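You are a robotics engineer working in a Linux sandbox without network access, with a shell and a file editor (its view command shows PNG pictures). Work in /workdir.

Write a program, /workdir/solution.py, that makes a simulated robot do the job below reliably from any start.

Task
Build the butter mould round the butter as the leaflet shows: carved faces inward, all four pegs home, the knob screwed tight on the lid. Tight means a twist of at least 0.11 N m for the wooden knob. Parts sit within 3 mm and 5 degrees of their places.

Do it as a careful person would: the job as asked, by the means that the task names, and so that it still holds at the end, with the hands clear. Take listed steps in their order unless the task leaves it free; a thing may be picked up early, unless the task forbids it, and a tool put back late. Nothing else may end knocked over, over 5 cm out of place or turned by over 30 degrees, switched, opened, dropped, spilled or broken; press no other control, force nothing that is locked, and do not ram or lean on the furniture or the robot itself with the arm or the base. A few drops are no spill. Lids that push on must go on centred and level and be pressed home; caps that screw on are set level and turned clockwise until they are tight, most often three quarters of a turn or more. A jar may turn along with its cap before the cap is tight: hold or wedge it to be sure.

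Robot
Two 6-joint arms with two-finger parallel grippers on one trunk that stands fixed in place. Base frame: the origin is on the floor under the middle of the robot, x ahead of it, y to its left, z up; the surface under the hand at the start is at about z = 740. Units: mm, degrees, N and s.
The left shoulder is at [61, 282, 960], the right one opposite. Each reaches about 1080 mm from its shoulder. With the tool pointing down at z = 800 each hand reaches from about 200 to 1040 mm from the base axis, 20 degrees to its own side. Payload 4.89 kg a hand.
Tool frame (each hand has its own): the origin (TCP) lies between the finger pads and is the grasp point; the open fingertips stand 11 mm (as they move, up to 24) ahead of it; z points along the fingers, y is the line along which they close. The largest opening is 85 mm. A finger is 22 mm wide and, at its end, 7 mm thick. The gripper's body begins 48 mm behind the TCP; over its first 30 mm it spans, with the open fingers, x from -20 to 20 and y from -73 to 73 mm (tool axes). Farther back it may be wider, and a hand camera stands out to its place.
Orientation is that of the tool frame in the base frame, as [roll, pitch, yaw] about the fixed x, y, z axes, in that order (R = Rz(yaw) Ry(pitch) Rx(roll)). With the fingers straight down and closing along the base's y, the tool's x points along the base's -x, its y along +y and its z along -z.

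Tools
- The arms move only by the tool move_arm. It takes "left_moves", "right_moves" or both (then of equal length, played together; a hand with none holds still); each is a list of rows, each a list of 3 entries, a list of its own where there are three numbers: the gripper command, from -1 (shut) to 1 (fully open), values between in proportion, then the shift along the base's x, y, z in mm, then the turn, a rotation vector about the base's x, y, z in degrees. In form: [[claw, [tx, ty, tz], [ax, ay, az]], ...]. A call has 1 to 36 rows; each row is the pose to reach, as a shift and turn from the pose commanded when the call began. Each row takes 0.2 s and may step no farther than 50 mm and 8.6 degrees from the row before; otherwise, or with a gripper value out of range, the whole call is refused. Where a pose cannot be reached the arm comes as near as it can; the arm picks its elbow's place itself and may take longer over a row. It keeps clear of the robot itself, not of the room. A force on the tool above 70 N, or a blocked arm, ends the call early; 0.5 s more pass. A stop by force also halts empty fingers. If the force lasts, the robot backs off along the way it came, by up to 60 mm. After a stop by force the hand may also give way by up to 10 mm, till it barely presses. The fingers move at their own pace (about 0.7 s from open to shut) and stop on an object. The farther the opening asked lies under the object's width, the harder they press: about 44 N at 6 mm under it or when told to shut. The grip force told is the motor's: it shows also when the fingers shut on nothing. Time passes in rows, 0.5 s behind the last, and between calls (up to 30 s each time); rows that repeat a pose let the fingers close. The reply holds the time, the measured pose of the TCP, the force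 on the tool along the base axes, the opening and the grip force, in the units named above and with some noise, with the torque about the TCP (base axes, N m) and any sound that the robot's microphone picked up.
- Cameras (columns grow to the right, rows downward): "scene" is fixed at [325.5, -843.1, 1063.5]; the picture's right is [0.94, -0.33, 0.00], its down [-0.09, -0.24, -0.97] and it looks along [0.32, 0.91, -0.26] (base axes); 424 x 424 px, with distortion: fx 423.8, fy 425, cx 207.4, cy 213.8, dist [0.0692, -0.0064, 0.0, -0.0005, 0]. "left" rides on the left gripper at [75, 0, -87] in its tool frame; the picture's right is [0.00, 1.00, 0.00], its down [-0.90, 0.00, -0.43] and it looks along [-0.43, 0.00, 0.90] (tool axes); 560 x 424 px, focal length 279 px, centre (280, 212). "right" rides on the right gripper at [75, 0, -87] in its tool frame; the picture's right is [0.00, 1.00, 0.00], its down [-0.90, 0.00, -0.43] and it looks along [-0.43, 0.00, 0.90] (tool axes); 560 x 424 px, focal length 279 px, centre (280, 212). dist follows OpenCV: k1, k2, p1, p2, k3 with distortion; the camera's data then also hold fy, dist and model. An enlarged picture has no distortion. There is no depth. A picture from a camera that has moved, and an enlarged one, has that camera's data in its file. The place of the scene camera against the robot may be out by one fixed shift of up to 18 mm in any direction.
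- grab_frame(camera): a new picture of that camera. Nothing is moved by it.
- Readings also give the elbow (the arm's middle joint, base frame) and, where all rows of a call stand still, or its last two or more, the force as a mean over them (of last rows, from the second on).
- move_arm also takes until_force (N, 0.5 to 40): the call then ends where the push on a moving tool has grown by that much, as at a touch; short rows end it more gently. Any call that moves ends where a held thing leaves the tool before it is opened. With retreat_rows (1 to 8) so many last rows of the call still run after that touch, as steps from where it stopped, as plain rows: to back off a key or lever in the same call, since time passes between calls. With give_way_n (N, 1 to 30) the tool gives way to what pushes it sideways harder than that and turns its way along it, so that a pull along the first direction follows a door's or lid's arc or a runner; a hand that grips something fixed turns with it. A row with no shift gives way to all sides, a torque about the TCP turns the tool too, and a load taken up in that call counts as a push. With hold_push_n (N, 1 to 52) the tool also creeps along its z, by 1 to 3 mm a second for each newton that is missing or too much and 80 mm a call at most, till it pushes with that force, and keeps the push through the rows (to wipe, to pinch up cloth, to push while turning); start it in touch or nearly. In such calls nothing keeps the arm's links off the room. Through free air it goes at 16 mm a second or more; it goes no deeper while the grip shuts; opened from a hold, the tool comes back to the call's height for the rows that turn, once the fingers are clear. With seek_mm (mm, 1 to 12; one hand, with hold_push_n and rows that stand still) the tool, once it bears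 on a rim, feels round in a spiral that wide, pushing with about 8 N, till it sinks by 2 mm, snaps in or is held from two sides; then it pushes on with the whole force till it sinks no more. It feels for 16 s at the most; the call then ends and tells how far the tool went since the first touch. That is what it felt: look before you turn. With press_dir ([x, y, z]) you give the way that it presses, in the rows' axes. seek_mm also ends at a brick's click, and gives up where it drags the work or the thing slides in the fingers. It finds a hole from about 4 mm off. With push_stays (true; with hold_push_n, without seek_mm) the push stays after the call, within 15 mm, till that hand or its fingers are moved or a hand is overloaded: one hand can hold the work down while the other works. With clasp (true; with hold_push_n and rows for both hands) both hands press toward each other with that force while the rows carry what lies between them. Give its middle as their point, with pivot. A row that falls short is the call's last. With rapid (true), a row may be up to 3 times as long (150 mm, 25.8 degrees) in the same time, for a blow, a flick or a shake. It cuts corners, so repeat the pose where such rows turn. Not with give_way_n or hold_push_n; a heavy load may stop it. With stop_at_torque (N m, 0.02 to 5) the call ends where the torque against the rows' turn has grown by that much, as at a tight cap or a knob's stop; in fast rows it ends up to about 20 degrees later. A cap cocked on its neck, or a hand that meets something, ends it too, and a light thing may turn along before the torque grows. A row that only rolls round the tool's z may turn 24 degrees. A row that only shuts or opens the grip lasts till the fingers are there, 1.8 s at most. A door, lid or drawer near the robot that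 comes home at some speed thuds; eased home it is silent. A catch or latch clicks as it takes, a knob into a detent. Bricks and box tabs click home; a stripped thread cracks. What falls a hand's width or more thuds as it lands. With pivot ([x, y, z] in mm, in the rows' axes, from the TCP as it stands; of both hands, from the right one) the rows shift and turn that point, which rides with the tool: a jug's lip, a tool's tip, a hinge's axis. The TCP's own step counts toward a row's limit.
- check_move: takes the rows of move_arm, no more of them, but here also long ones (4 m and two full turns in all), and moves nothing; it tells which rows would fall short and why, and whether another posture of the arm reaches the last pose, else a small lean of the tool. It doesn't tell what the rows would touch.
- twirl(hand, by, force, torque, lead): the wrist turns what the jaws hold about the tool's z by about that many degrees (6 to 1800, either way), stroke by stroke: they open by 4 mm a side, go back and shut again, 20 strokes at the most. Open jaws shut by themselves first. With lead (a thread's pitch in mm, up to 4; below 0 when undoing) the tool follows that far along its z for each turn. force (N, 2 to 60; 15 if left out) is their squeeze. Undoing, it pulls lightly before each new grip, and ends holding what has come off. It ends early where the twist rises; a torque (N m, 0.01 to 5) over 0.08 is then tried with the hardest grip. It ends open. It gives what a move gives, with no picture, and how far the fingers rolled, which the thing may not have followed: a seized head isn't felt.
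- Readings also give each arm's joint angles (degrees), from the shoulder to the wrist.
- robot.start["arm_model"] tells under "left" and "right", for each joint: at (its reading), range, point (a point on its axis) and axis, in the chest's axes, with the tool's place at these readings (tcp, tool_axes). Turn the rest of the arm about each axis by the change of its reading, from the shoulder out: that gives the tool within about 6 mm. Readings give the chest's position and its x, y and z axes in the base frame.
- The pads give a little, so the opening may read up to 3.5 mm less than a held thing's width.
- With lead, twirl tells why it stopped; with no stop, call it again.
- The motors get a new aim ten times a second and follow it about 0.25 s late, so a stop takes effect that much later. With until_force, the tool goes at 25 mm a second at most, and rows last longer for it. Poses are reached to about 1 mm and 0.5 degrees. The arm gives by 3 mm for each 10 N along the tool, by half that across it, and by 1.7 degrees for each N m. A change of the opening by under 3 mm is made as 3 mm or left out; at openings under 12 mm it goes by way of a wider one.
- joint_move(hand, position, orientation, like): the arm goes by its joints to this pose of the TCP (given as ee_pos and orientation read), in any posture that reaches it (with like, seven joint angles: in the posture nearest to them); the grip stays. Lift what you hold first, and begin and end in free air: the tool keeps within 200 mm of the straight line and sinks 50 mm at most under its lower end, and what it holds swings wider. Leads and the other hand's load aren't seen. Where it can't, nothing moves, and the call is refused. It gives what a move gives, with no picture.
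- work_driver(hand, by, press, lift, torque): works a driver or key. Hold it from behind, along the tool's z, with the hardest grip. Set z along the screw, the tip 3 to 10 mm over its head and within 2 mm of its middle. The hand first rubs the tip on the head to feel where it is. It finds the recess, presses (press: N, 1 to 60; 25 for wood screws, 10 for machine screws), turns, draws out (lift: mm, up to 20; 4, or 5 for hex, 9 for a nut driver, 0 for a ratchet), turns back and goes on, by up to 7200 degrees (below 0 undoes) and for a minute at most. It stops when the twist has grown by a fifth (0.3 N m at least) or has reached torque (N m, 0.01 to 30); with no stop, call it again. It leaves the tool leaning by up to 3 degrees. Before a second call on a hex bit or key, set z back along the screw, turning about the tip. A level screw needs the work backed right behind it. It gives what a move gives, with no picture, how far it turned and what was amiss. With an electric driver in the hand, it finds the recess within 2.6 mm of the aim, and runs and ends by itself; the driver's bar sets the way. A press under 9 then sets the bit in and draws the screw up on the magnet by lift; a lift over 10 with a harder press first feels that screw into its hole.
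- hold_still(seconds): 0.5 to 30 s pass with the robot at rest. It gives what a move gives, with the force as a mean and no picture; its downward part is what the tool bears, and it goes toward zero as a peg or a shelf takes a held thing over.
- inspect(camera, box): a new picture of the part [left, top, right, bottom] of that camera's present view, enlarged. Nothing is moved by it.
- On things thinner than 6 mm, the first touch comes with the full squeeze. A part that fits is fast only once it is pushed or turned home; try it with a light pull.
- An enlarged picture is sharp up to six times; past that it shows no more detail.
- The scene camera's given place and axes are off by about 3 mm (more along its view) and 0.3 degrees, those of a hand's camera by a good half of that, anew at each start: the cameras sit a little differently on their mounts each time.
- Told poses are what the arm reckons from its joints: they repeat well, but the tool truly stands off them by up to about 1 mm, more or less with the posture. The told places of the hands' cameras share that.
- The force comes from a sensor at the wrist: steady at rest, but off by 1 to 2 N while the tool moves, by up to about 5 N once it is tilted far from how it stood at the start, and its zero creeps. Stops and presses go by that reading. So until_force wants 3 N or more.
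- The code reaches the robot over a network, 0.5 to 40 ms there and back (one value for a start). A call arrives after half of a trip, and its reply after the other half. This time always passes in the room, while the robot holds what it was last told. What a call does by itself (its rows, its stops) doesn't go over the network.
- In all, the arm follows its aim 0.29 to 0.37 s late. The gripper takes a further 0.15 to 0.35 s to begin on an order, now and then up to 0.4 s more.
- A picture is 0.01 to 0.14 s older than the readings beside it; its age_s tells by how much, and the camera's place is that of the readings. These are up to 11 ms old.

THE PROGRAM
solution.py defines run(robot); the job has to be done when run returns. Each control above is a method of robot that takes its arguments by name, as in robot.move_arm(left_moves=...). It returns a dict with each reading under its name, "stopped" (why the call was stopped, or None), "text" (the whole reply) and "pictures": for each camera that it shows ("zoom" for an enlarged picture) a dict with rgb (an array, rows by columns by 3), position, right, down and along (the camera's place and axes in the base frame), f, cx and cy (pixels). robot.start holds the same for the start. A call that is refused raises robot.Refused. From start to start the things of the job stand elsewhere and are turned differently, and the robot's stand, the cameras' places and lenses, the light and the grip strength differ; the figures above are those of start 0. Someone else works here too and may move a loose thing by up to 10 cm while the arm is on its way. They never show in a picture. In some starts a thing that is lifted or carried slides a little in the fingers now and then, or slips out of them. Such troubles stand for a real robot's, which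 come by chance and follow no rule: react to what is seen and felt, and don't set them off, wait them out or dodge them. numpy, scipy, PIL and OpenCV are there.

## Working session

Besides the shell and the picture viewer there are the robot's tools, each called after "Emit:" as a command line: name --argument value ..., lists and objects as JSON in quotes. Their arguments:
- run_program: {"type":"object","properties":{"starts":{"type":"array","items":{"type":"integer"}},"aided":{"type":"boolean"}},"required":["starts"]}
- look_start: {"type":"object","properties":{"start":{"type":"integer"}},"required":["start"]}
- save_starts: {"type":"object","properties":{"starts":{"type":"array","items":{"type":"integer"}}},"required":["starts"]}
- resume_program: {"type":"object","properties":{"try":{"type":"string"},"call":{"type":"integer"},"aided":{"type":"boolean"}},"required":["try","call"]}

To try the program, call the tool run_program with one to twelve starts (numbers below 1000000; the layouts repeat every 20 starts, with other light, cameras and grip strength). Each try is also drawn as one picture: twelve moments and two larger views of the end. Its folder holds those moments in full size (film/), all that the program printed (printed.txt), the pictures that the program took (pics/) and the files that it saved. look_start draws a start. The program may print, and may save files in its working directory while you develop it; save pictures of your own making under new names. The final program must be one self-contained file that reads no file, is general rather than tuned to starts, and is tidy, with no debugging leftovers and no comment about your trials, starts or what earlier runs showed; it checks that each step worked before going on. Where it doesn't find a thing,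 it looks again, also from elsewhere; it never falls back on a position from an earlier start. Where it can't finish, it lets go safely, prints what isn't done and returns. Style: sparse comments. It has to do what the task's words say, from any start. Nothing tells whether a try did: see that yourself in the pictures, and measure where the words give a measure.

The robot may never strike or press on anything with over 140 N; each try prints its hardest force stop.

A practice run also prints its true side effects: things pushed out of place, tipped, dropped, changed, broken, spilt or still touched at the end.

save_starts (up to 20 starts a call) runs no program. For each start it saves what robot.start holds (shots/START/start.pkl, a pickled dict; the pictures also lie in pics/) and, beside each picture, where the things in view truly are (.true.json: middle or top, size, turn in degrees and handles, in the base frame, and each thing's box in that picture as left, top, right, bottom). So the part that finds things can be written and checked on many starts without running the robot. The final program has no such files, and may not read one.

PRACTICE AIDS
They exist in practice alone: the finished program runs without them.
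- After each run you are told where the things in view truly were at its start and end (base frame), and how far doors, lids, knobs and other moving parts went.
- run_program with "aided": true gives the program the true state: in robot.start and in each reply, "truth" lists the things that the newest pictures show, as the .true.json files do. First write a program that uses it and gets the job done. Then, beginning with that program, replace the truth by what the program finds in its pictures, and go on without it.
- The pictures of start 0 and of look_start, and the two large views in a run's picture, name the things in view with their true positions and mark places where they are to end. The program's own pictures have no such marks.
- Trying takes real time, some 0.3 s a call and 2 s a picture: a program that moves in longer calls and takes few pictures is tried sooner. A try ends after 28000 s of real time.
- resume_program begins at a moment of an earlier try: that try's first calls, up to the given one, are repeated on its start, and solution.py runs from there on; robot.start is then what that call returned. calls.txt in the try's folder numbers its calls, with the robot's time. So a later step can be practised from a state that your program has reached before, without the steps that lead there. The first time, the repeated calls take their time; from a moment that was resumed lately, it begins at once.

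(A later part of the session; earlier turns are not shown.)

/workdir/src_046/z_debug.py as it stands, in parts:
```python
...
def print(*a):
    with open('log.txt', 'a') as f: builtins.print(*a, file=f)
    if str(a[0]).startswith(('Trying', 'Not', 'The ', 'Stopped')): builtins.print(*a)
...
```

```bash
cd /workdir; cat src/d_job.py
```

```text
# ---------------------------------------------------------------- the bench

class Bench:
    """The two hands, the bed and what has been put on it."""

    def __init__(self, robot):
        self.hands = {side: Hand(robot, side) for side in ("left", "right")}
        self.hand = self.hands["left"]
        self.bed = None
        self.pieces = {}

    def take_turn(self, hand):
        for other in self.hands.values():
            if other is not hand:
                other.park()
        self.hand = hand
        return hand

    def obstacles(self, but=None, bed=None):
        """The pieces and the held part, as shapes with their poses."""
        bed = self.bed if bed is None else bed
        things = [(piece.kind.shape, bed @ piece.at) for piece in self.pieces.values() if piece is not but]
        if self.hand.load:
            things.append((self.hand.load.kind.shape, self.hand.at @ self.hand.load.seat))
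        return things

    def mould(self):
        return [(BED, self.bed)] + self.obstacles()[:len(self.pieces)]

    def on_mould(self, at):
        local = inv(self.bed) @ at
        return abs(local[0, 3]) < 110 and abs(local[1, 3]) < 90

    def find_bed(self):
        hand = self.hand
        first = pose(580, 0, 1060) if self.bed is None else pose(*self.bed[:2, 3], 1060)
        for lookout in [first, first @ pose(yaw=60 * hand.sign)] + hand.lookouts():
            hand.travel(hand.leaned(lookout), 85)
            view = hand.look()
            held = self.obstacles()[len(self.pieces):]
            for slab in detect(view, SLAB, pose(z=TABLE), lookout[:2, 3], 280, held, limit=4):
                guess = slab.at
                if self.bed is not None and abs(wrap(yaw_of(guess) - yaw_of(self.bed))) > 90:
                    guess = guess @ HALF_TURN
                found = fit(view, BED, guess, (5, 5, 2, 0, 0, 2), self.obstacles(bed=guess))
                if found.score > SURE and found.count > 50:
                    self.bed = pose(*found.at[:2, 3], TABLE, yaw_of(found.at))
                    return
        raise Trouble("the marble bed was not found")

    def calibrate_camera(self, side):
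        hand = self.take_turn(self.hands[side])
        if self.bed is None:
            self.find_bed()
        poses = [hand.leaned(self.bed @ pose(z=200, yaw=yaw)) for yaw in (0, 90, 180, 270)]
        poses = sorted(sorted(poses, key=lambda at: abs(hand.wrist(at)))[:3], key=hand.wrist)
        views, fits = [], []
        hand.travel(poses[0], 85)
        for at in poses:
            hand.go(at, settle=2)
            views.append(hand.look())
            fits.append(fit(views[-1], BED, self.bed, (7, 7, 4, 0, 0, 2), slack=0.7))
        if min(found.score for found in fits) > SURE:
            mount, bed, error = calibrate(views, fits)
            if error < 0.6:
                hand.mount, self.bed = mount, pose(*bed[:2, 3], TABLE, yaw_of(bed))
                return
        self.bed = None
        raise Trouble("the %s camera could not be calibrated" % side)

    def measure(self, view, names):
        """Updates the bed and the named pieces from a view; False if the bed is not where it was."""
        found = fit(view, BED, self.bed, (3, 3, 0, 0, 0, 1), self.obstacles())
        if found.score < SURE:
            return False
        if found.count > 25:
            self.bed = found.at
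        for name in names:
            piece = self.pieces[name]
            guess, others = self.bed @ piece.at, self.obstacles(piece)
            found = fit(view, piece.kind.shape, guess, piece.kind.play, others)
            if found.score < SURE + 0.1:
                farther = fit(view, piece.kind.shape, guess, 3 * piece.kind.play, others)
                found = farther if farther.score > found.score + 0.15 else found
            piece.seen = found.score > SEEN
            if piece.seen:
                piece.at = inv(self.bed) @ found.at
        return True

    def review(self, turn=0):
        """Measures the mould from above, and the butter until the sides hide its outline."""
        hand = self.hand
        names = [name for name in self.pieces if name != "butter" or "side -1" not in self.pieces]
        for _ in range(3):
            hand.travel(hand.leaned(hand.easiest([self.bed @ pose(z=215, yaw=turn + yaw) for yaw in TWO_WAYS])), 85)
            if self.measure(hand.look(), names):
                return
            self.find_bed()
        raise Trouble("the mould could not be measured")


# ---------------------------------------------------------------- fetching

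DETOUR, OTHER_HAND = 60.0, 25.0

Plan = collections.namedtuple("Plan", "cost hand at grip direct")


class Fetcher(Bench):
    """Finds the loose parts, however they lie, and gets them into a grip that fits the mould."""

    def __init__(self, robot):
        super().__init__(robot)
        self.trails = collections.defaultdict(Trail)

    def loose(self, kind):
        return kind.count - sum(piece.kind is kind for piece in self.pieces.values())

    def scan(self, kind, lookout):
        """Looks once for parts that stand as they are stored."""
        hand = self.take_turn(self.hands[kind.side])
        hand.travel(hand.leaned(lookout), 85)
        fits = detect(hand.look(), kind.shape, kind.stored, lookout[:2, 3], 330, self.obstacles(),
                      turns=1 if kind.round else 180, limit=8)
        trail = self.trails[kind]
        trail.room = None
        trail.leads = [found.at for found in fits
                       if found.score > kind.sure and found.count > 30 and not self.on_mould(found.at)
                       and sum(apart(found.at, dud) < 30 for dud in trail.duds) < 2]
        del trail.leads[self.loose(kind):]

    def look_round(self, centre):
        hand = self.hand
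        above = pose(*np.clip(centre, (400, -650), (820, 650)), 1030)
        above = above @ pose(yaw=hand.posture(above).heading)
        views = []
        for turn in (-135, -45, 45, 135):
            hand.travel(hand.leaned(above @ pose(yaw=turn) @ pose(-70)), 85)
            views.append(hand.look())
        return Surroundings(views, centre, self.bed)

    def survey(self, kind, lost_at):
        """Looks from four sides for parts that lie in any way."""
        trail, centre = self.trails[kind], lost_at[:2, 3]
        for _ in range(2):
            self.take_turn(self.hands["left" if centre[1] > 0 else "right"])
            trail.room = self.look_round(centre)
            fits = search(trail.room, kind.shape, centre, self.mould(), self.loose(kind))
            leads = [self.at_rest(kind, found.at, lost_at) for found in fits if found.score > SEEN]
            trail.leads = leads or trail.leads
            nearest = min((at[:2, 3] for at in leads), key=lambda spot: norm(spot - centre), default=centre)
            if norm(nearest - centre) < 110:
                return
            centre = nearest

    @staticmethod
    def at_rest(kind, at, lost_at):
        """Tidies a fitted pose: on the table rather than in it, and with its foot toward where it fell."""
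        gap = carry(at, kind.shape.corners)[:, 2].min() - TABLE
        at = raised(at, -gap if gap < 2 else 0)
        if kind.round:
            at = at @ pose(yaw=np.degrees(np.arctan2(at[2, 1], at[2, 0])))
        return min((at @ twin for twin in kind.twins), key=lambda each: norm(each[:3, 3] - (*lost_at[:2, 3], TABLE)))

    def lose(self, kind, at):
        """Notes that a part is somewhere near a place; only the other pegs in their block cannot have moved."""
        trail = self.trails[kind]
        trail.haunts.insert(0, at)
        if kind is not LOCKING_PEG or trail.room or self.on_mould(at):
            trail.leads = []

    @staticmethod
    def effort(hand, target, grip, things, room=None):
        """How awkward and risky a pose of the hand is."""
        cost = hand.strain(target)
        if cost >= BLOCKED:
            return cost
        points = carry(raised(target, 1), grip.sweep)
        if points[:, 2].min() < TABLE + 1.2 or share_inside(points, things):
            return BLOCKED
        if room:
            arm = hand.posture(target).joints[:, None] + box(both(45), both(45), both(45))
            cost += 2 * room.risk(np.vstack([points, *arm]))
        return cost

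    def delivery(self, hand, kind, grip, goal):
        """The effort of bringing a part to its goal with that grip, and the turn of the part that takes least."""
        if not grip.final:
            return BLOCKED, 0
        place, mould = self.bed @ goal(), self.mould()
        return min((self.effort(hand, place @ pose(yaw=turn) @ grip.frame, grip, mould), turn) for turn in kind.turns)

    def best_plan(self, kind, at, others, deliveries):
        """The best way to pick up a part; without a survey only a steep grip straight to the mould will do."""
        trail = self.trails[kind]
        things = self.mould() + others
        covered = share_inside(carry(raised(at, 12), kind.shape.core), others) > 0.02
        best = Plan(BLOCKED, None, at, None, False)
        for (hand, grip), delivery in deliveries.items():
            detour = DETOUR * grip.detours + slant_cost(grip.frame) if trail.room else BLOCKED
            for twin in kind.twins:
                target = at @ twin @ grip.frame
                cost = grip.cost + min(delivery, detour) + OTHER_HAND * (hand.side != kind.side)
                cost += 40 * covered + 40 * (twin[2, 2] < 0)
                if cost < best.cost and tilt_of(target) < (STEEPEST if trail.room else SLANTING):
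                    cost += self.effort(hand, target, grip, things, trail.room)
                    cost += sum(40 * alike(target, miss) + tilt_of(target) / 2 for miss in trail.misses)
                    if cost < best.cost:
                        best = Plan(cost, hand, at @ twin, grip, delivery < detour)
        return best

    def carved_way(self, at):
        """A standing side's pose with its carved face toward its -y, or None if no carving shows."""
        for guess in sorted((at, at @ HALF_TURN), key=lambda face: -face[0, 1]):
            self.hand.travel(self.hand.leaned(guess @ pose(0, -90, 190, 90)), 85)
            view = self.hand.look(carry(guess, SIDE.bounds))
            if fit(view, CARVED_FACE, guess, (4, 3, 2, 0, 0, 2)).score > SEEN + 0.05:
                return guess
        return None

    def choose(self, kind, deliveries):
        """Takes the best lead off the trail and returns the plan for it."""
        trail = self.trails[kind]
        if kind is CARVED_SIDE:
            trail.leads.sort(key=lambda at: at[0, 3])
        things = [(kind.shape, at) for at in trail.leads]
        plans = [self.best_plan(kind, at, things[:k] + things[k + 1:], deliveries) for k, at in enumerate(trail.leads)]
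        index = min(range(len(plans)), key=lambda k: plans[k].cost + 4 * k)
        plan = plans[index]
        del trail.leads[index], things[index]
        if kind is CARVED_SIDE and plan.direct:
            self.take_turn(plan.hand)
            carved = self.carved_way(plan.at) if tilt_of(plan.at) < 5 else None
            if carved is None:
                return self.best_plan(kind, plan.at, things, dict.fromkeys(deliveries, BLOCKED))
            return self.best_plan(kind, carved, things, deliveries)
        return plan

    def pick_up(self, kind, deliveries):
        """Follows the leads, then looks where parts were lost, where they are stored, and at last everywhere."""
        trail, home = self.trails[kind], self.hands[kind.side]
        searches = [(self.survey, at) for at in trail.haunts] + [(self.scan, at) for at in home.lookouts()]
        searches += [(self.survey, pose(x, y * home.sign)) for y in (260, 0, 520, -260) for x in (700, 440)]
        second_looks = 3
        while trail.leads or searches:
            if not trail.leads:
                look, place = searches.pop(0)
                look(kind, place)
                continue
            plan = self.choose(kind, deliveries)
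            if plan.hand:
                trail.misses.append(plan.at @ plan.grip.frame)
                try:
                    if self.close_in(kind, plan):
                        return
                except Dropped:
                    raise
                except Trouble:
                    self.lose(kind, plan.at)
                    raise
            if second_looks and (plan.hand or not trail.room):
                second_looks -= 1
                trail.leads = []
                searches.insert(0, (self.survey, plan.at))
                if not trail.room:
                    searches.insert(0, (self.scan, pose(*plan.at[:2, 3], 1040)))
        raise GiveUp("no %s was found that a hand can get" % kind.name)

    def close_in(self, kind, plan):
        """Measures the part from near by and lifts it; False if it is not there."""
        hand, grip, trail = self.take_turn(plan.hand), plan.grip, self.trails[kind]
        hand.travel(plan.at @ grip.frame @ pose(z=grip.standoff + 20), grip.width + grip.margin)
        view = hand.look(carry(plan.at, kind.shape.bounds))
        span = (7, 7, 0, 0, 0, 3 * kind.play[5] if tilt_of(plan.at) < 10 else 4)
        found = fit(view, kind.shape, plan.at, span, self.mould(), pose(*carry(plan.at, kind.shape.middle)))
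        if found.score < (SEEN if trail.room else kind.sure):
            trail.duds.append(plan.at)
            return False
        hand.take(kind, found.at, grip)
        hand.load.for_mould = plan.direct
        trail.misses.pop()
        if trail.room:
            trail.leads = []
        hand.go(pose(*40 * (found.at if tilt_of(found.at) < 30 else UPRIGHT)[:3, 2]) @ hand.aim, 15)
        hand.rise()
        return True

    def set_aside(self, deliveries):
        """Puts the held part on open table, in the way that is best for picking it up again."""
        hand, load = self.hand, self.hand.load
        kind, trail = load.kind, self.trails[load.kind]
        room = trail.room = trail.room or self.look_round(np.array([500, 250 * hand.sign]))
        rests = [rest for rest in kind.rests if tilt_of(rest @ inv(load.seat)) < STEEPEST]
        options = [(3 * BLOCKED, load.source)]
        for spot, yaw, rest in itertools.product(room.open_spots(), range(0, 360, 45), rests):
            at = pose(*spot, yaw) @ rest
            cost = self.effort(hand, at @ inv(load.seat), load.grip, self.mould(), room)
            if cost < BLOCKED:
                cost += 3 * max(35 - room.clearance(carry(at, kind.shape.points)), 0) + max(spot[0] - 600, 0) / 10
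                options.append((cost + self.best_plan(kind, at, [], deliveries).cost, at))
        at = min(options, key=lambda option: option[0])[1]
        hand.put_down(at)
        trail.leads = [at]

    def fetch(self, kind, goal):
        """The hand that now holds such a part so that it can bring it to the goal."""
        for _ in range(6):
            deliveries = {(hand, grip): self.delivery(hand, kind, grip, goal)[0]
                          for hand in self.hands.values() for grip in kind.grips}
            if not self.hand.load:
                self.pick_up(kind, deliveries)
            if self.hand.load.for_mould and deliveries[self.hand, self.hand.load.grip] < BLOCKED:
                return self.hand
            self.set_aside(deliveries)
        raise Trouble("the %s could not be gripped as the mould needs it" % kind.name)


# ---------------------------------------------------------------- the job

THREAD_PITCH, THREAD_LENGTH = 1.25, 7.5
KNOB_TORQUE = 0.25
HOMES = {**{"end %+d" % sx: (SLOT_X * sx, 0) for sx in (1, -1)}, "butter": (0, 0),
         **{"side %+d" % sy: (0, SIDE_Y * sy) for sy in (1, -1)},
         **{"peg %+d %+d" % (sx, sy): (SLOT_X * sx, HOLE_Y * sy) for sx in (1, -1) for sy in (1, -1)},
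         "lid": (0, 0), "knob": (0, 0)}


class Job(Fetcher):
    """The leaflet's steps. A goal is a function that gives a part's place on the bed as last measured."""

    def hover(self, goal, height, names):
        """Holds the part above its goal, measures both, and returns the hand's pose at the goal."""
        hand, load = self.hand, self.hand.load

        def target():
            return self.bed @ goal() @ pose(yaw=turn) @ inv(load.seat)

        reviewed = False
        for _ in range(6):
            cost, turn = self.delivery(hand, load.kind, load.grip, goal)
            if cost >= BLOCKED:
                break
            before = target()
            hand.travel(raised(before, height))
            view = hand.look()
            hand.check_load(view)
            if not self.measure(view, names) and not reviewed:
                self.review()
                reviewed = True
                continue
            change = inv(before) @ target()
            if norm((before - target())[:2, 3]) < 3 and norm(turn_of(change)) < 2:
                return target()
        raise Trouble("the %s does not come to rest over its place" % load.kind.name)

    def seat(self, kind, goal, start, force, margin, names=()):
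        """Fetches a part and lowers it from start mm above its place until it bears there.

        Where it sticks higher than the margin, a firm fit is wiggled in; then the part is tried a little
        aside. In a slanting grip it would swing under such a push, so there the hole is felt for lightly.
        """
        hand = self.fetch(kind, goal)
        slanting = hand.load.grip.slanting
        for along, across in ((0, 0), (0, 0), (2, 0), (-2, 0), (0, 1.5), (0, -1.5), (4, 0), (-4, 0)):
            target = self.hover(goal, start + 8, names)
            target = pose(*along * np.cross(target[:3, 1], (0, 0, 1)) + across * target[:3, 1]) @ target
            hand.go(raised(target, start), 20, settle=1)
            if not slanting or hand.feel(raised(target, 0.45 * start), 4, 1.5) < 3:
                hand.lower(target, force)
            if force > 10 and not slanting and (hand.at - target)[2, 3] > margin:
                hand.wiggle(force + 5)
            hand.check_grip()
            if (hand.at - target)[2, 3] < margin:
                return hand
            hand.go(raised(target, start + 8), 15)
        hand.load.for_mould = False
        raise Trouble("the %s does not go into its place" % kind.name)

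    def confirm(self, name, kind, goal, tolerance):
        """Lets go and looks, from two sides if need be, whether the part is in its place."""
        if self.hand.load:
            self.hand.release()
        piece = self.pieces[name] = Piece(kind, goal())
        try:
            for turn in (0, 90):
                self.review(turn)
                off = inv(goal()) @ piece.at
                if piece.seen and (np.abs(off[:2, 3]) < tolerance).all() and abs(yaw_of(off)) < 4:
                    return
            raise Trouble("the %s is not in its place" % kind.name)
        except Trouble:
            del self.pieces[name]
            self.lose(kind, self.bed @ piece.at)
            raise

    def best_option(self, options, target_of):
        """Hands the work to the hand for which one of the options is easiest, and returns that option."""
        hand, option = min(itertools.product(self.hands.values(), options), key=lambda pair: (
            pair[0].strain(target_of(pair[1])) + OTHER_HAND * (pair[0] is not self.hand)))
        if hand is not self.hand:
            self.take_turn(hand)
            self.review()
        return option

    def add_end(self, sx):
        def slot():
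            return pose(SLOT_X * sx, 0, MARBLE_TOP)

        self.seat(END_BOARD, slot, 26, 16, margin=6)
        self.confirm("end %+d" % sx, END_BOARD, slot, (2, 5))

    def add_butter(self):
        def base():
            return pose(z=BASE_TOP)

        self.seat(COLD_BUTTER, base, 72, 4, margin=15)
        self.confirm("butter", COLD_BUTTER, base, (2.5, 2.5))

    def ends(self):
        return [self.pieces["end %+d" % sx].at for sx in (1, -1)]

    def side_place(self, sy, distance):
        """A side's pose in line with the tenons, at a distance from the middle of the end boards."""
        x = np.clip(np.mean([end[0, 3] for end in self.ends()]), -0.5, 0.5)
        y = max(sy * end[1, 3] for end in self.ends()) + distance
        return pose(x, sy * y, MARBLE_TOP, 0 if sy > 0 else 180)

    def threaded(self, sy):
        nearest = min(sy * end[1, 3] for end in self.ends())
        return sy * self.pieces["side %+d" % sy].at[1, 3] < nearest + TENON_TIP + 2

    def add_side(self, sy):
        """Stands a side on the marble clear of the tenons, threads it on and pushes it home."""
        def beside():
            return self.side_place(sy, TENON_TIP + 12)

        name = "side %+d" % sy
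        if name in self.pieces:
            last_seen = self.pieces[name].at
            self.confirm(name, CARVED_SIDE, lambda: last_seen, (20, 30))
        else:
            self.seat(CARVED_SIDE, beside, 72, 5, margin=20, names=("end +1", "end -1"))
            self.confirm(name, CARVED_SIDE, beside, (20, 8))
        if not self.threaded(sy):
            self.thread_side(sy)
        self.push_side(sy)

    def thread_side(self, sy):
        """Slides a standing side over the tenons, as far as the inner finger lets it."""
        piece = self.pieces["side %+d" % sy]
        grip = self.best_option(MIDDLE_GRIPS, lambda option: self.bed @ piece.at @ option.frame)
        hand, at = self.hand, self.bed @ piece.at
        hand.travel(at @ grip.frame @ pose(z=grip.standoff), grip.width + grip.margin)
        hand.take(CARVED_SIDE, at, grip)
        lined_up, threaded = self.side_place(sy, TENON_TIP + 10), self.side_place(sy, 58)
        if sy * piece.at[1, 3] > sy * lined_up[1, 3] - 4:
            hand.feel(self.bed @ lined_up @ inv(hand.load.seat), 8, 3)
        hand.feel(self.bed @ threaded @ inv(hand.load.seat), 6, 3)
        piece.at = inv(self.bed) @ hand.at @ hand.load.seat
        hand.release()
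        self.review()
        if not piece.seen or not self.threaded(sy):
            raise Trouble("the side does not go over the tenons")

    def push_side(self, sy, lean=13.0, opening=45.0):
        """Pushes a side home with the fingertips, level with the base so that it does not tip."""
        piece = self.pieces["side %+d" % sy]

        def fingertips(y, z):
            across, up = 11 * np.cos(np.radians(lean)), 11 * np.sin(np.radians(lean))
            frame = self.bed @ pose(0, sy * (y + 7.9 + across), z + up - 0.8, roll=-sy * lean)
            return frame @ pose(z=finger_reach(opening))

        start = sy * piece.at[1, 3] + 7
        spin = self.best_option((pose(yaw=90), pose(yaw=-90)), lambda option: fingertips(start, MARBLE_TOP) @ option)
        hand = self.hand
        hand.travel(fingertips(start, MARBLE_TOP + 80) @ spin, opening)
        if (hand.feel(fingertips(start, MARBLE_TOP + 5) @ spin, 6, 5) > 2
                or hand.feel(fingertips(start, MARBLE_TOP - 2.5) @ spin, 4, 1.2) > 5):
            raise Trouble("the fingers met something beside the side")
        level = MARBLE_TOP + max((hand.at - fingertips(start, MARBLE_TOP))[2, 3], 0) + 1.8
        hand.go(fingertips(start, level) @ spin)
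        hand.feel(fingertips(SIDE_Y + 3, level) @ spin, 8, 3)
        hand.feel(fingertips(SIDE_Y - 1.5, level) @ spin, 5, 1)
        hand.go(fingertips(start, level + 5) @ spin, 15)
        piece.at = pose(piece.at[0, 3], sy * SIDE_Y, MARBLE_TOP, 0 if sy > 0 else 180)
        self.review()

    def slack(self, sy):
        """How far the side stands out from home, or hides the holes, at its worse end."""
        side = self.pieces["side %+d" % sy].at
        faces = sorted(carry(side, [(x, 8, 0) for x in both(SLOT_X)]), key=lambda point: -point[0])
        return max(sy * face[1] - SIDE_Y - 8 - min(0, sy * end[1, 3]) for face, end in zip(faces, self.ends()))

    def close_sides(self):
        for _ in range(5):
            if max(self.slack(1), self.slack(-1)) < 1.5:
                return
            self.push_side(max((1, -1), key=lambda sy: sy * self.pieces["side %+d" % sy].at[1, 3]))
        if max(self.slack(1), self.slack(-1)) > 2.5:
            raise Trouble("the sides do not close")

    def add_peg(self, sx, sy):
        end, side = "end %+d" % sx, "side %+d" % sy

        def hole():
            x, y, _ = carry(self.pieces[end].at, (0, sy * HOLE_Y, 0))
            face = sy * carry(self.pieces[side].at, (sy * x, 8, 0))[1]
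            y = np.clip((face + sy * y + 6) / 2, sy * y - 0.5, sy * y + 1.5)
            return pose(x, sy * y, MARBLE_TOP + TENON_TOP - SHANK)

        self.seat(LOCKING_PEG, hole, 60, 14, margin=10, names=(end, side))
        self.confirm("peg %+d %+d" % (sx, sy), LOCKING_PEG, hole, (4, 4))

    def add_lid(self):
        walls = ("end +1", "end -1", "side +1", "side -1")

        def opening():
            sides = [self.pieces[name].at for name in walls[2:]]
            return pose(np.mean([end[0, 3] for end in self.ends()]), np.mean([side[1, 3] for side in sides]),
                        BASE_TOP + BUTTER.bounds[-1, 2], np.mean([wrap(yaw_of(side), 180) for side in sides]))

        self.seat(MOULD_LID, opening, 36, 4, margin=3.5, names=walls)
        self.confirm("lid", MOULD_LID, opening, (3, 3))

    def screw_down(self, level):
        """Catches the knob's thread, then takes a full grip with the hand at that level and turns it tight.

        If it binds after a few turns or never does, it is taken off again.
        """
        hand, load = self.hand, self.hand.load
        grasp = raised(hand.aim, level - hand.aim[2, 3])
        opening = load.grip.width + load.grip.margin
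        twirl = functools.partial(hand.twirl, pitch=THREAD_PITCH, grasp=grasp, opening=opening)

        def tight_within(angle):
            return "rose to the torque" in twirl(angle, force=15, torque=KNOB_TORQUE)

        hand.load = None
        tight_within(120)
        turns = next((turns for turns in range(0, 14, 2) if tight_within(720) and tight_within(90)), 0)
        if turns < 4:
            if not any("come off" in twirl(-360, force=40) for _ in range(8)):
                raise GiveUp("the knob is jammed on its stud")
            hand.load = load
            raise Trouble("the knob does not screw down tight")

    def add_knob(self):
        def home():
            return self.pieces["lid"].at @ pose(z=LID_TOP)

        hand = self.seat(WOODEN_KNOB, lambda: raised(home(), THREAD_LENGTH), 30, 5, margin=2.5, names=("lid",))
        self.screw_down((self.bed @ home() @ hand.load.grip.frame)[2, 3])
        self.pieces["knob"] = Piece(WOODEN_KNOB, home())

    def square_up(self):
        """Takes out the twist that tightening the knob leaves in the pegged frame."""
        self.hand.rise()
        self.review()
        for _ in range(2):
            sy = max((1, -1), key=self.slack)
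            if self.slack(sy) > 1.3:
                self.push_side(sy, lean=20, opening=20)

    def attempt(self, step, *details):
        for tries_left in range(9, -1, -1):
            try:
                return step(*details)
            except Trouble as trouble:
                if not tries_left:
                    raise
                print("Trying again:", trouble)
                if isinstance(trouble, Dropped):
                    self.lose(trouble.kind, trouble.at)

    def build(self):
        for side in self.hands:
            self.attempt(self.calibrate_camera, side)
        for sx in (1, -1):
            self.attempt(self.add_end, sx)
        self.attempt(self.add_butter)
        for sy in (1, -1):
            self.attempt(self.add_side, sy)
        self.attempt(self.close_sides)
        corners = itertools.product((1, -1), repeat=2)
        for sx, sy in sorted(corners, key=lambda signs: -carry(self.bed, (SLOT_X * signs[0], 150 * signs[1], 0))[0]):
            self.attempt(self.add_peg, sx, sy)
        self.attempt(self.add_lid)
        self.attempt(self.add_knob)
        self.attempt(self.square_up)

    def missing(self):
        """The parts that were not last seen in their places."""
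        return [name for name, home in HOMES.items()
                if name not in self.pieces or norm(self.pieces[name].at[:2, 3] - home) > 3.5]

    def leave(self):
        """Puts down what is still held and moves the hands clear."""
        for _ in range(3):
            with contextlib.suppress(Trouble, self.hand.robot.Refused):
                if self.hand.load and self.hand.load.grip in MIDDLE_GRIPS:
                    self.hand.release()
                if self.hand.load:
                    self.set_aside({})
                self.hand.park()
                return


def run(robot):
    job = Job(robot)
    try:
        job.build()
    except (Trouble, GiveUp, robot.Refused) as trouble:
        print("Stopped:", trouble)
    job.leave()
    print("Not in place: " + ", ".join(job.missing()) if job.missing() else "The mould is built.")
```

View /workdir/runs/071_start169/film.png

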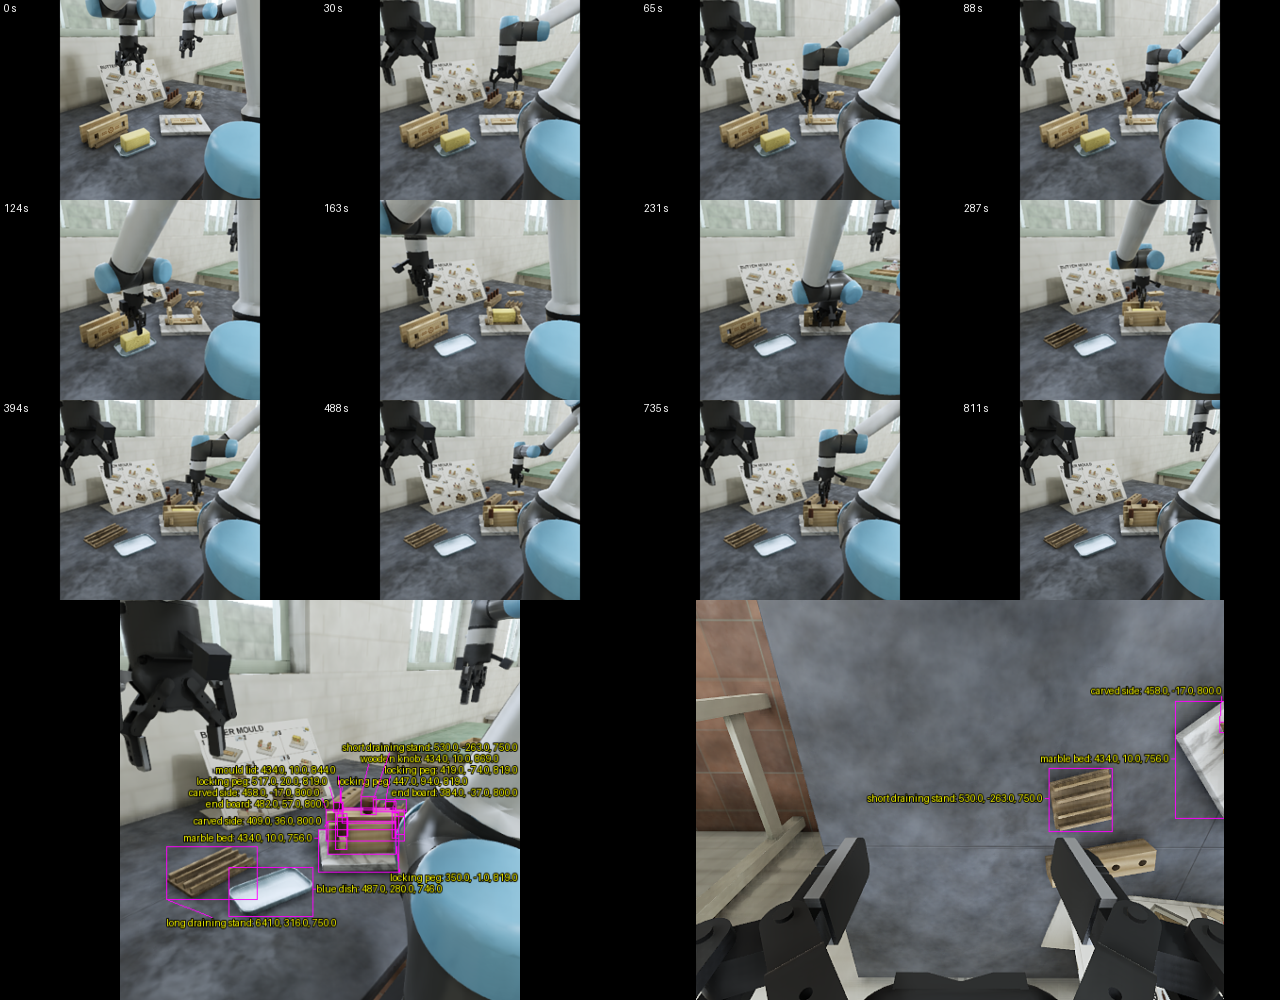

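```bash
cd /workdir; cat tmp/chk41.py | head -40; ls runs/071_start169; grep -n "SLOT_X\b.*=\|HOLE_Y.*=\|SIDE_Y.*=" src/*.py | head -5
```

```text
import numpy as np
D={124:((553,5,-29),[(493,37,-29),(612,-29,-29)],[(535,-27,151),(571,36,-29)],[(469,-7,151),(518,81,151),(637,16,-29),(588,-73,151)],[(553,5,-29),(553,5,-28)]),
125:((707,112,-12),[(774,97,-12),(641,125,-12)],[(715,146,-12),(700,76,168)],[(630,76,168),(652,175,168),(784,147,168),(763,48,168)],[(708,112,168),(708,112,-12)]),
126:((580,10,-26),[(641,-20,154),(519,39,154)],[(564,-23,154),(596,42,-26)],[(497,-7,154),(663,25,154),(541,84,-26),(619,-66,-26)],[(581,9,154),(580,10,-26)]),
127:((528,-32,-174),[(460,-38,5),(596,-25,5)],[(525,5,6),(531,-67,-174)],[(591,26,5),(465,-88,5),(600,-75,6),(455,13,-175)],[(528,-31,6),(527,-32,6)]),
128:((481,9,-37),[(426,49,-37),(535,-33,-37)],[(459,-20,143),(503,37,-37)],[(504,-73,143),(457,90,143),(396,9,-37),(566,8,-38)],[(482,9,143),(481,8,-38)]),
129:((434,10,44),[(482,57,44),(384,-38,44)],[(409,36,44),(458,-17,-136)],[(447,93,44),(517,20,44),(420,-74,44),(349,-1,44)],[(435,10,-136),(434,9,-136)]),
130:((544,-92,-168),[(610,-76,12),(477,-106,12)],[(537,-56,12),(551,-126,-168)],[(488,-155,-168),(621,-126,-168),(599,-27,-168),(467,-56,12)],[(544,-90,12),(544,-91,-168)]),
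131:((656,-71,90),[(655,-139,90),(655,-3,90)],[(619,-71,90),(691,-72,-90)],[(706,-4,-90),(605,-139,-90),(706,-139,90),(604,-3,90)],[(656,-71,90),(656,-71,-89)]),
132:((634,-87,-128),[(592,-141,52),(676,-33,52)],[(606,-64,52),(662,-109,-128)],[(716,-64,-128),(632,-172,-128),(552,-109,52),(636,-2,52)],[(635,-88,52),(634,-87,52)]),
133:((502,-104,145),[(557,-144,145),(446,-65,144)],[(480,-134,145),(523,-76,-35)],[(527,-185,-36),(476,-24,-36),(586,-103,-36),(417,-106,-36)],[(502,-105,-36),(502,-105,-35)]),
134:((546,3,-13),[(480,19,-14),(612,-13,-14)],[(537,-32,167),(555,38,-13)],[(492,68,166),(600,-62,166),(468,-31,167),(624,36,-14)],[(547,3,167),(546,3,166)]),
135:((461,-42,-75),[(478,-108,105),(442,23,105)],[(426,-52,105),(495,-33,-75)],[(429,-121,-75),(527,-94,-75),(394,10,106),(491,36,105)],[(462,-41,-75),(461,-43,-75)])}
for s,(b,ends,sides,pegs,mid) in D.items():
    a=np.radians(b[2]); R=np.array([[np.cos(a),np.sin(a)],[-np.sin(a),np.cos(a)]])
    worst=0; wy=0; faces=[]
    for L,h in ((ends,(68,0)),(sides,(0,36)),(pegs,(68,50.5)),(mid,(0,0))):
        for p in L:
            q=R@(np.array(p[:2])-b[:2]); worst=max(worst,np.linalg.norm(np.abs(q)-h)); wy=max(wy,abs((p[2]-b[2]+90)%180-90))
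            if L is sides: faces.append(int(round(np.sign(q[1])*np.cos(np.radians(p[2]-b[2])))))
    print(s,round(worst,1),wy,faces)
calls.txt
film
film.png
pics
printed.txt
solution.py
src/a_geometry.py:223:SLOT_X, SIDE_Y, HOLE_Y = 68.0, 36.0, 50.5
src/d_job.py:492:        faces = sorted(carry(side, [(x, 8, 0) for x in both(SLOT_X)]), key=lambda point: -point[0])
```

```bash
cd /workdir; python3 -c "
from PIL import Image
im=Image.open('runs/071_start169/pics/419_right.png'); print(im.size)
im.resize((im.width*2,im.height*2),Image.LANCZOS).save('tmp/v169.png')"
```

```text
(560, 424)
```

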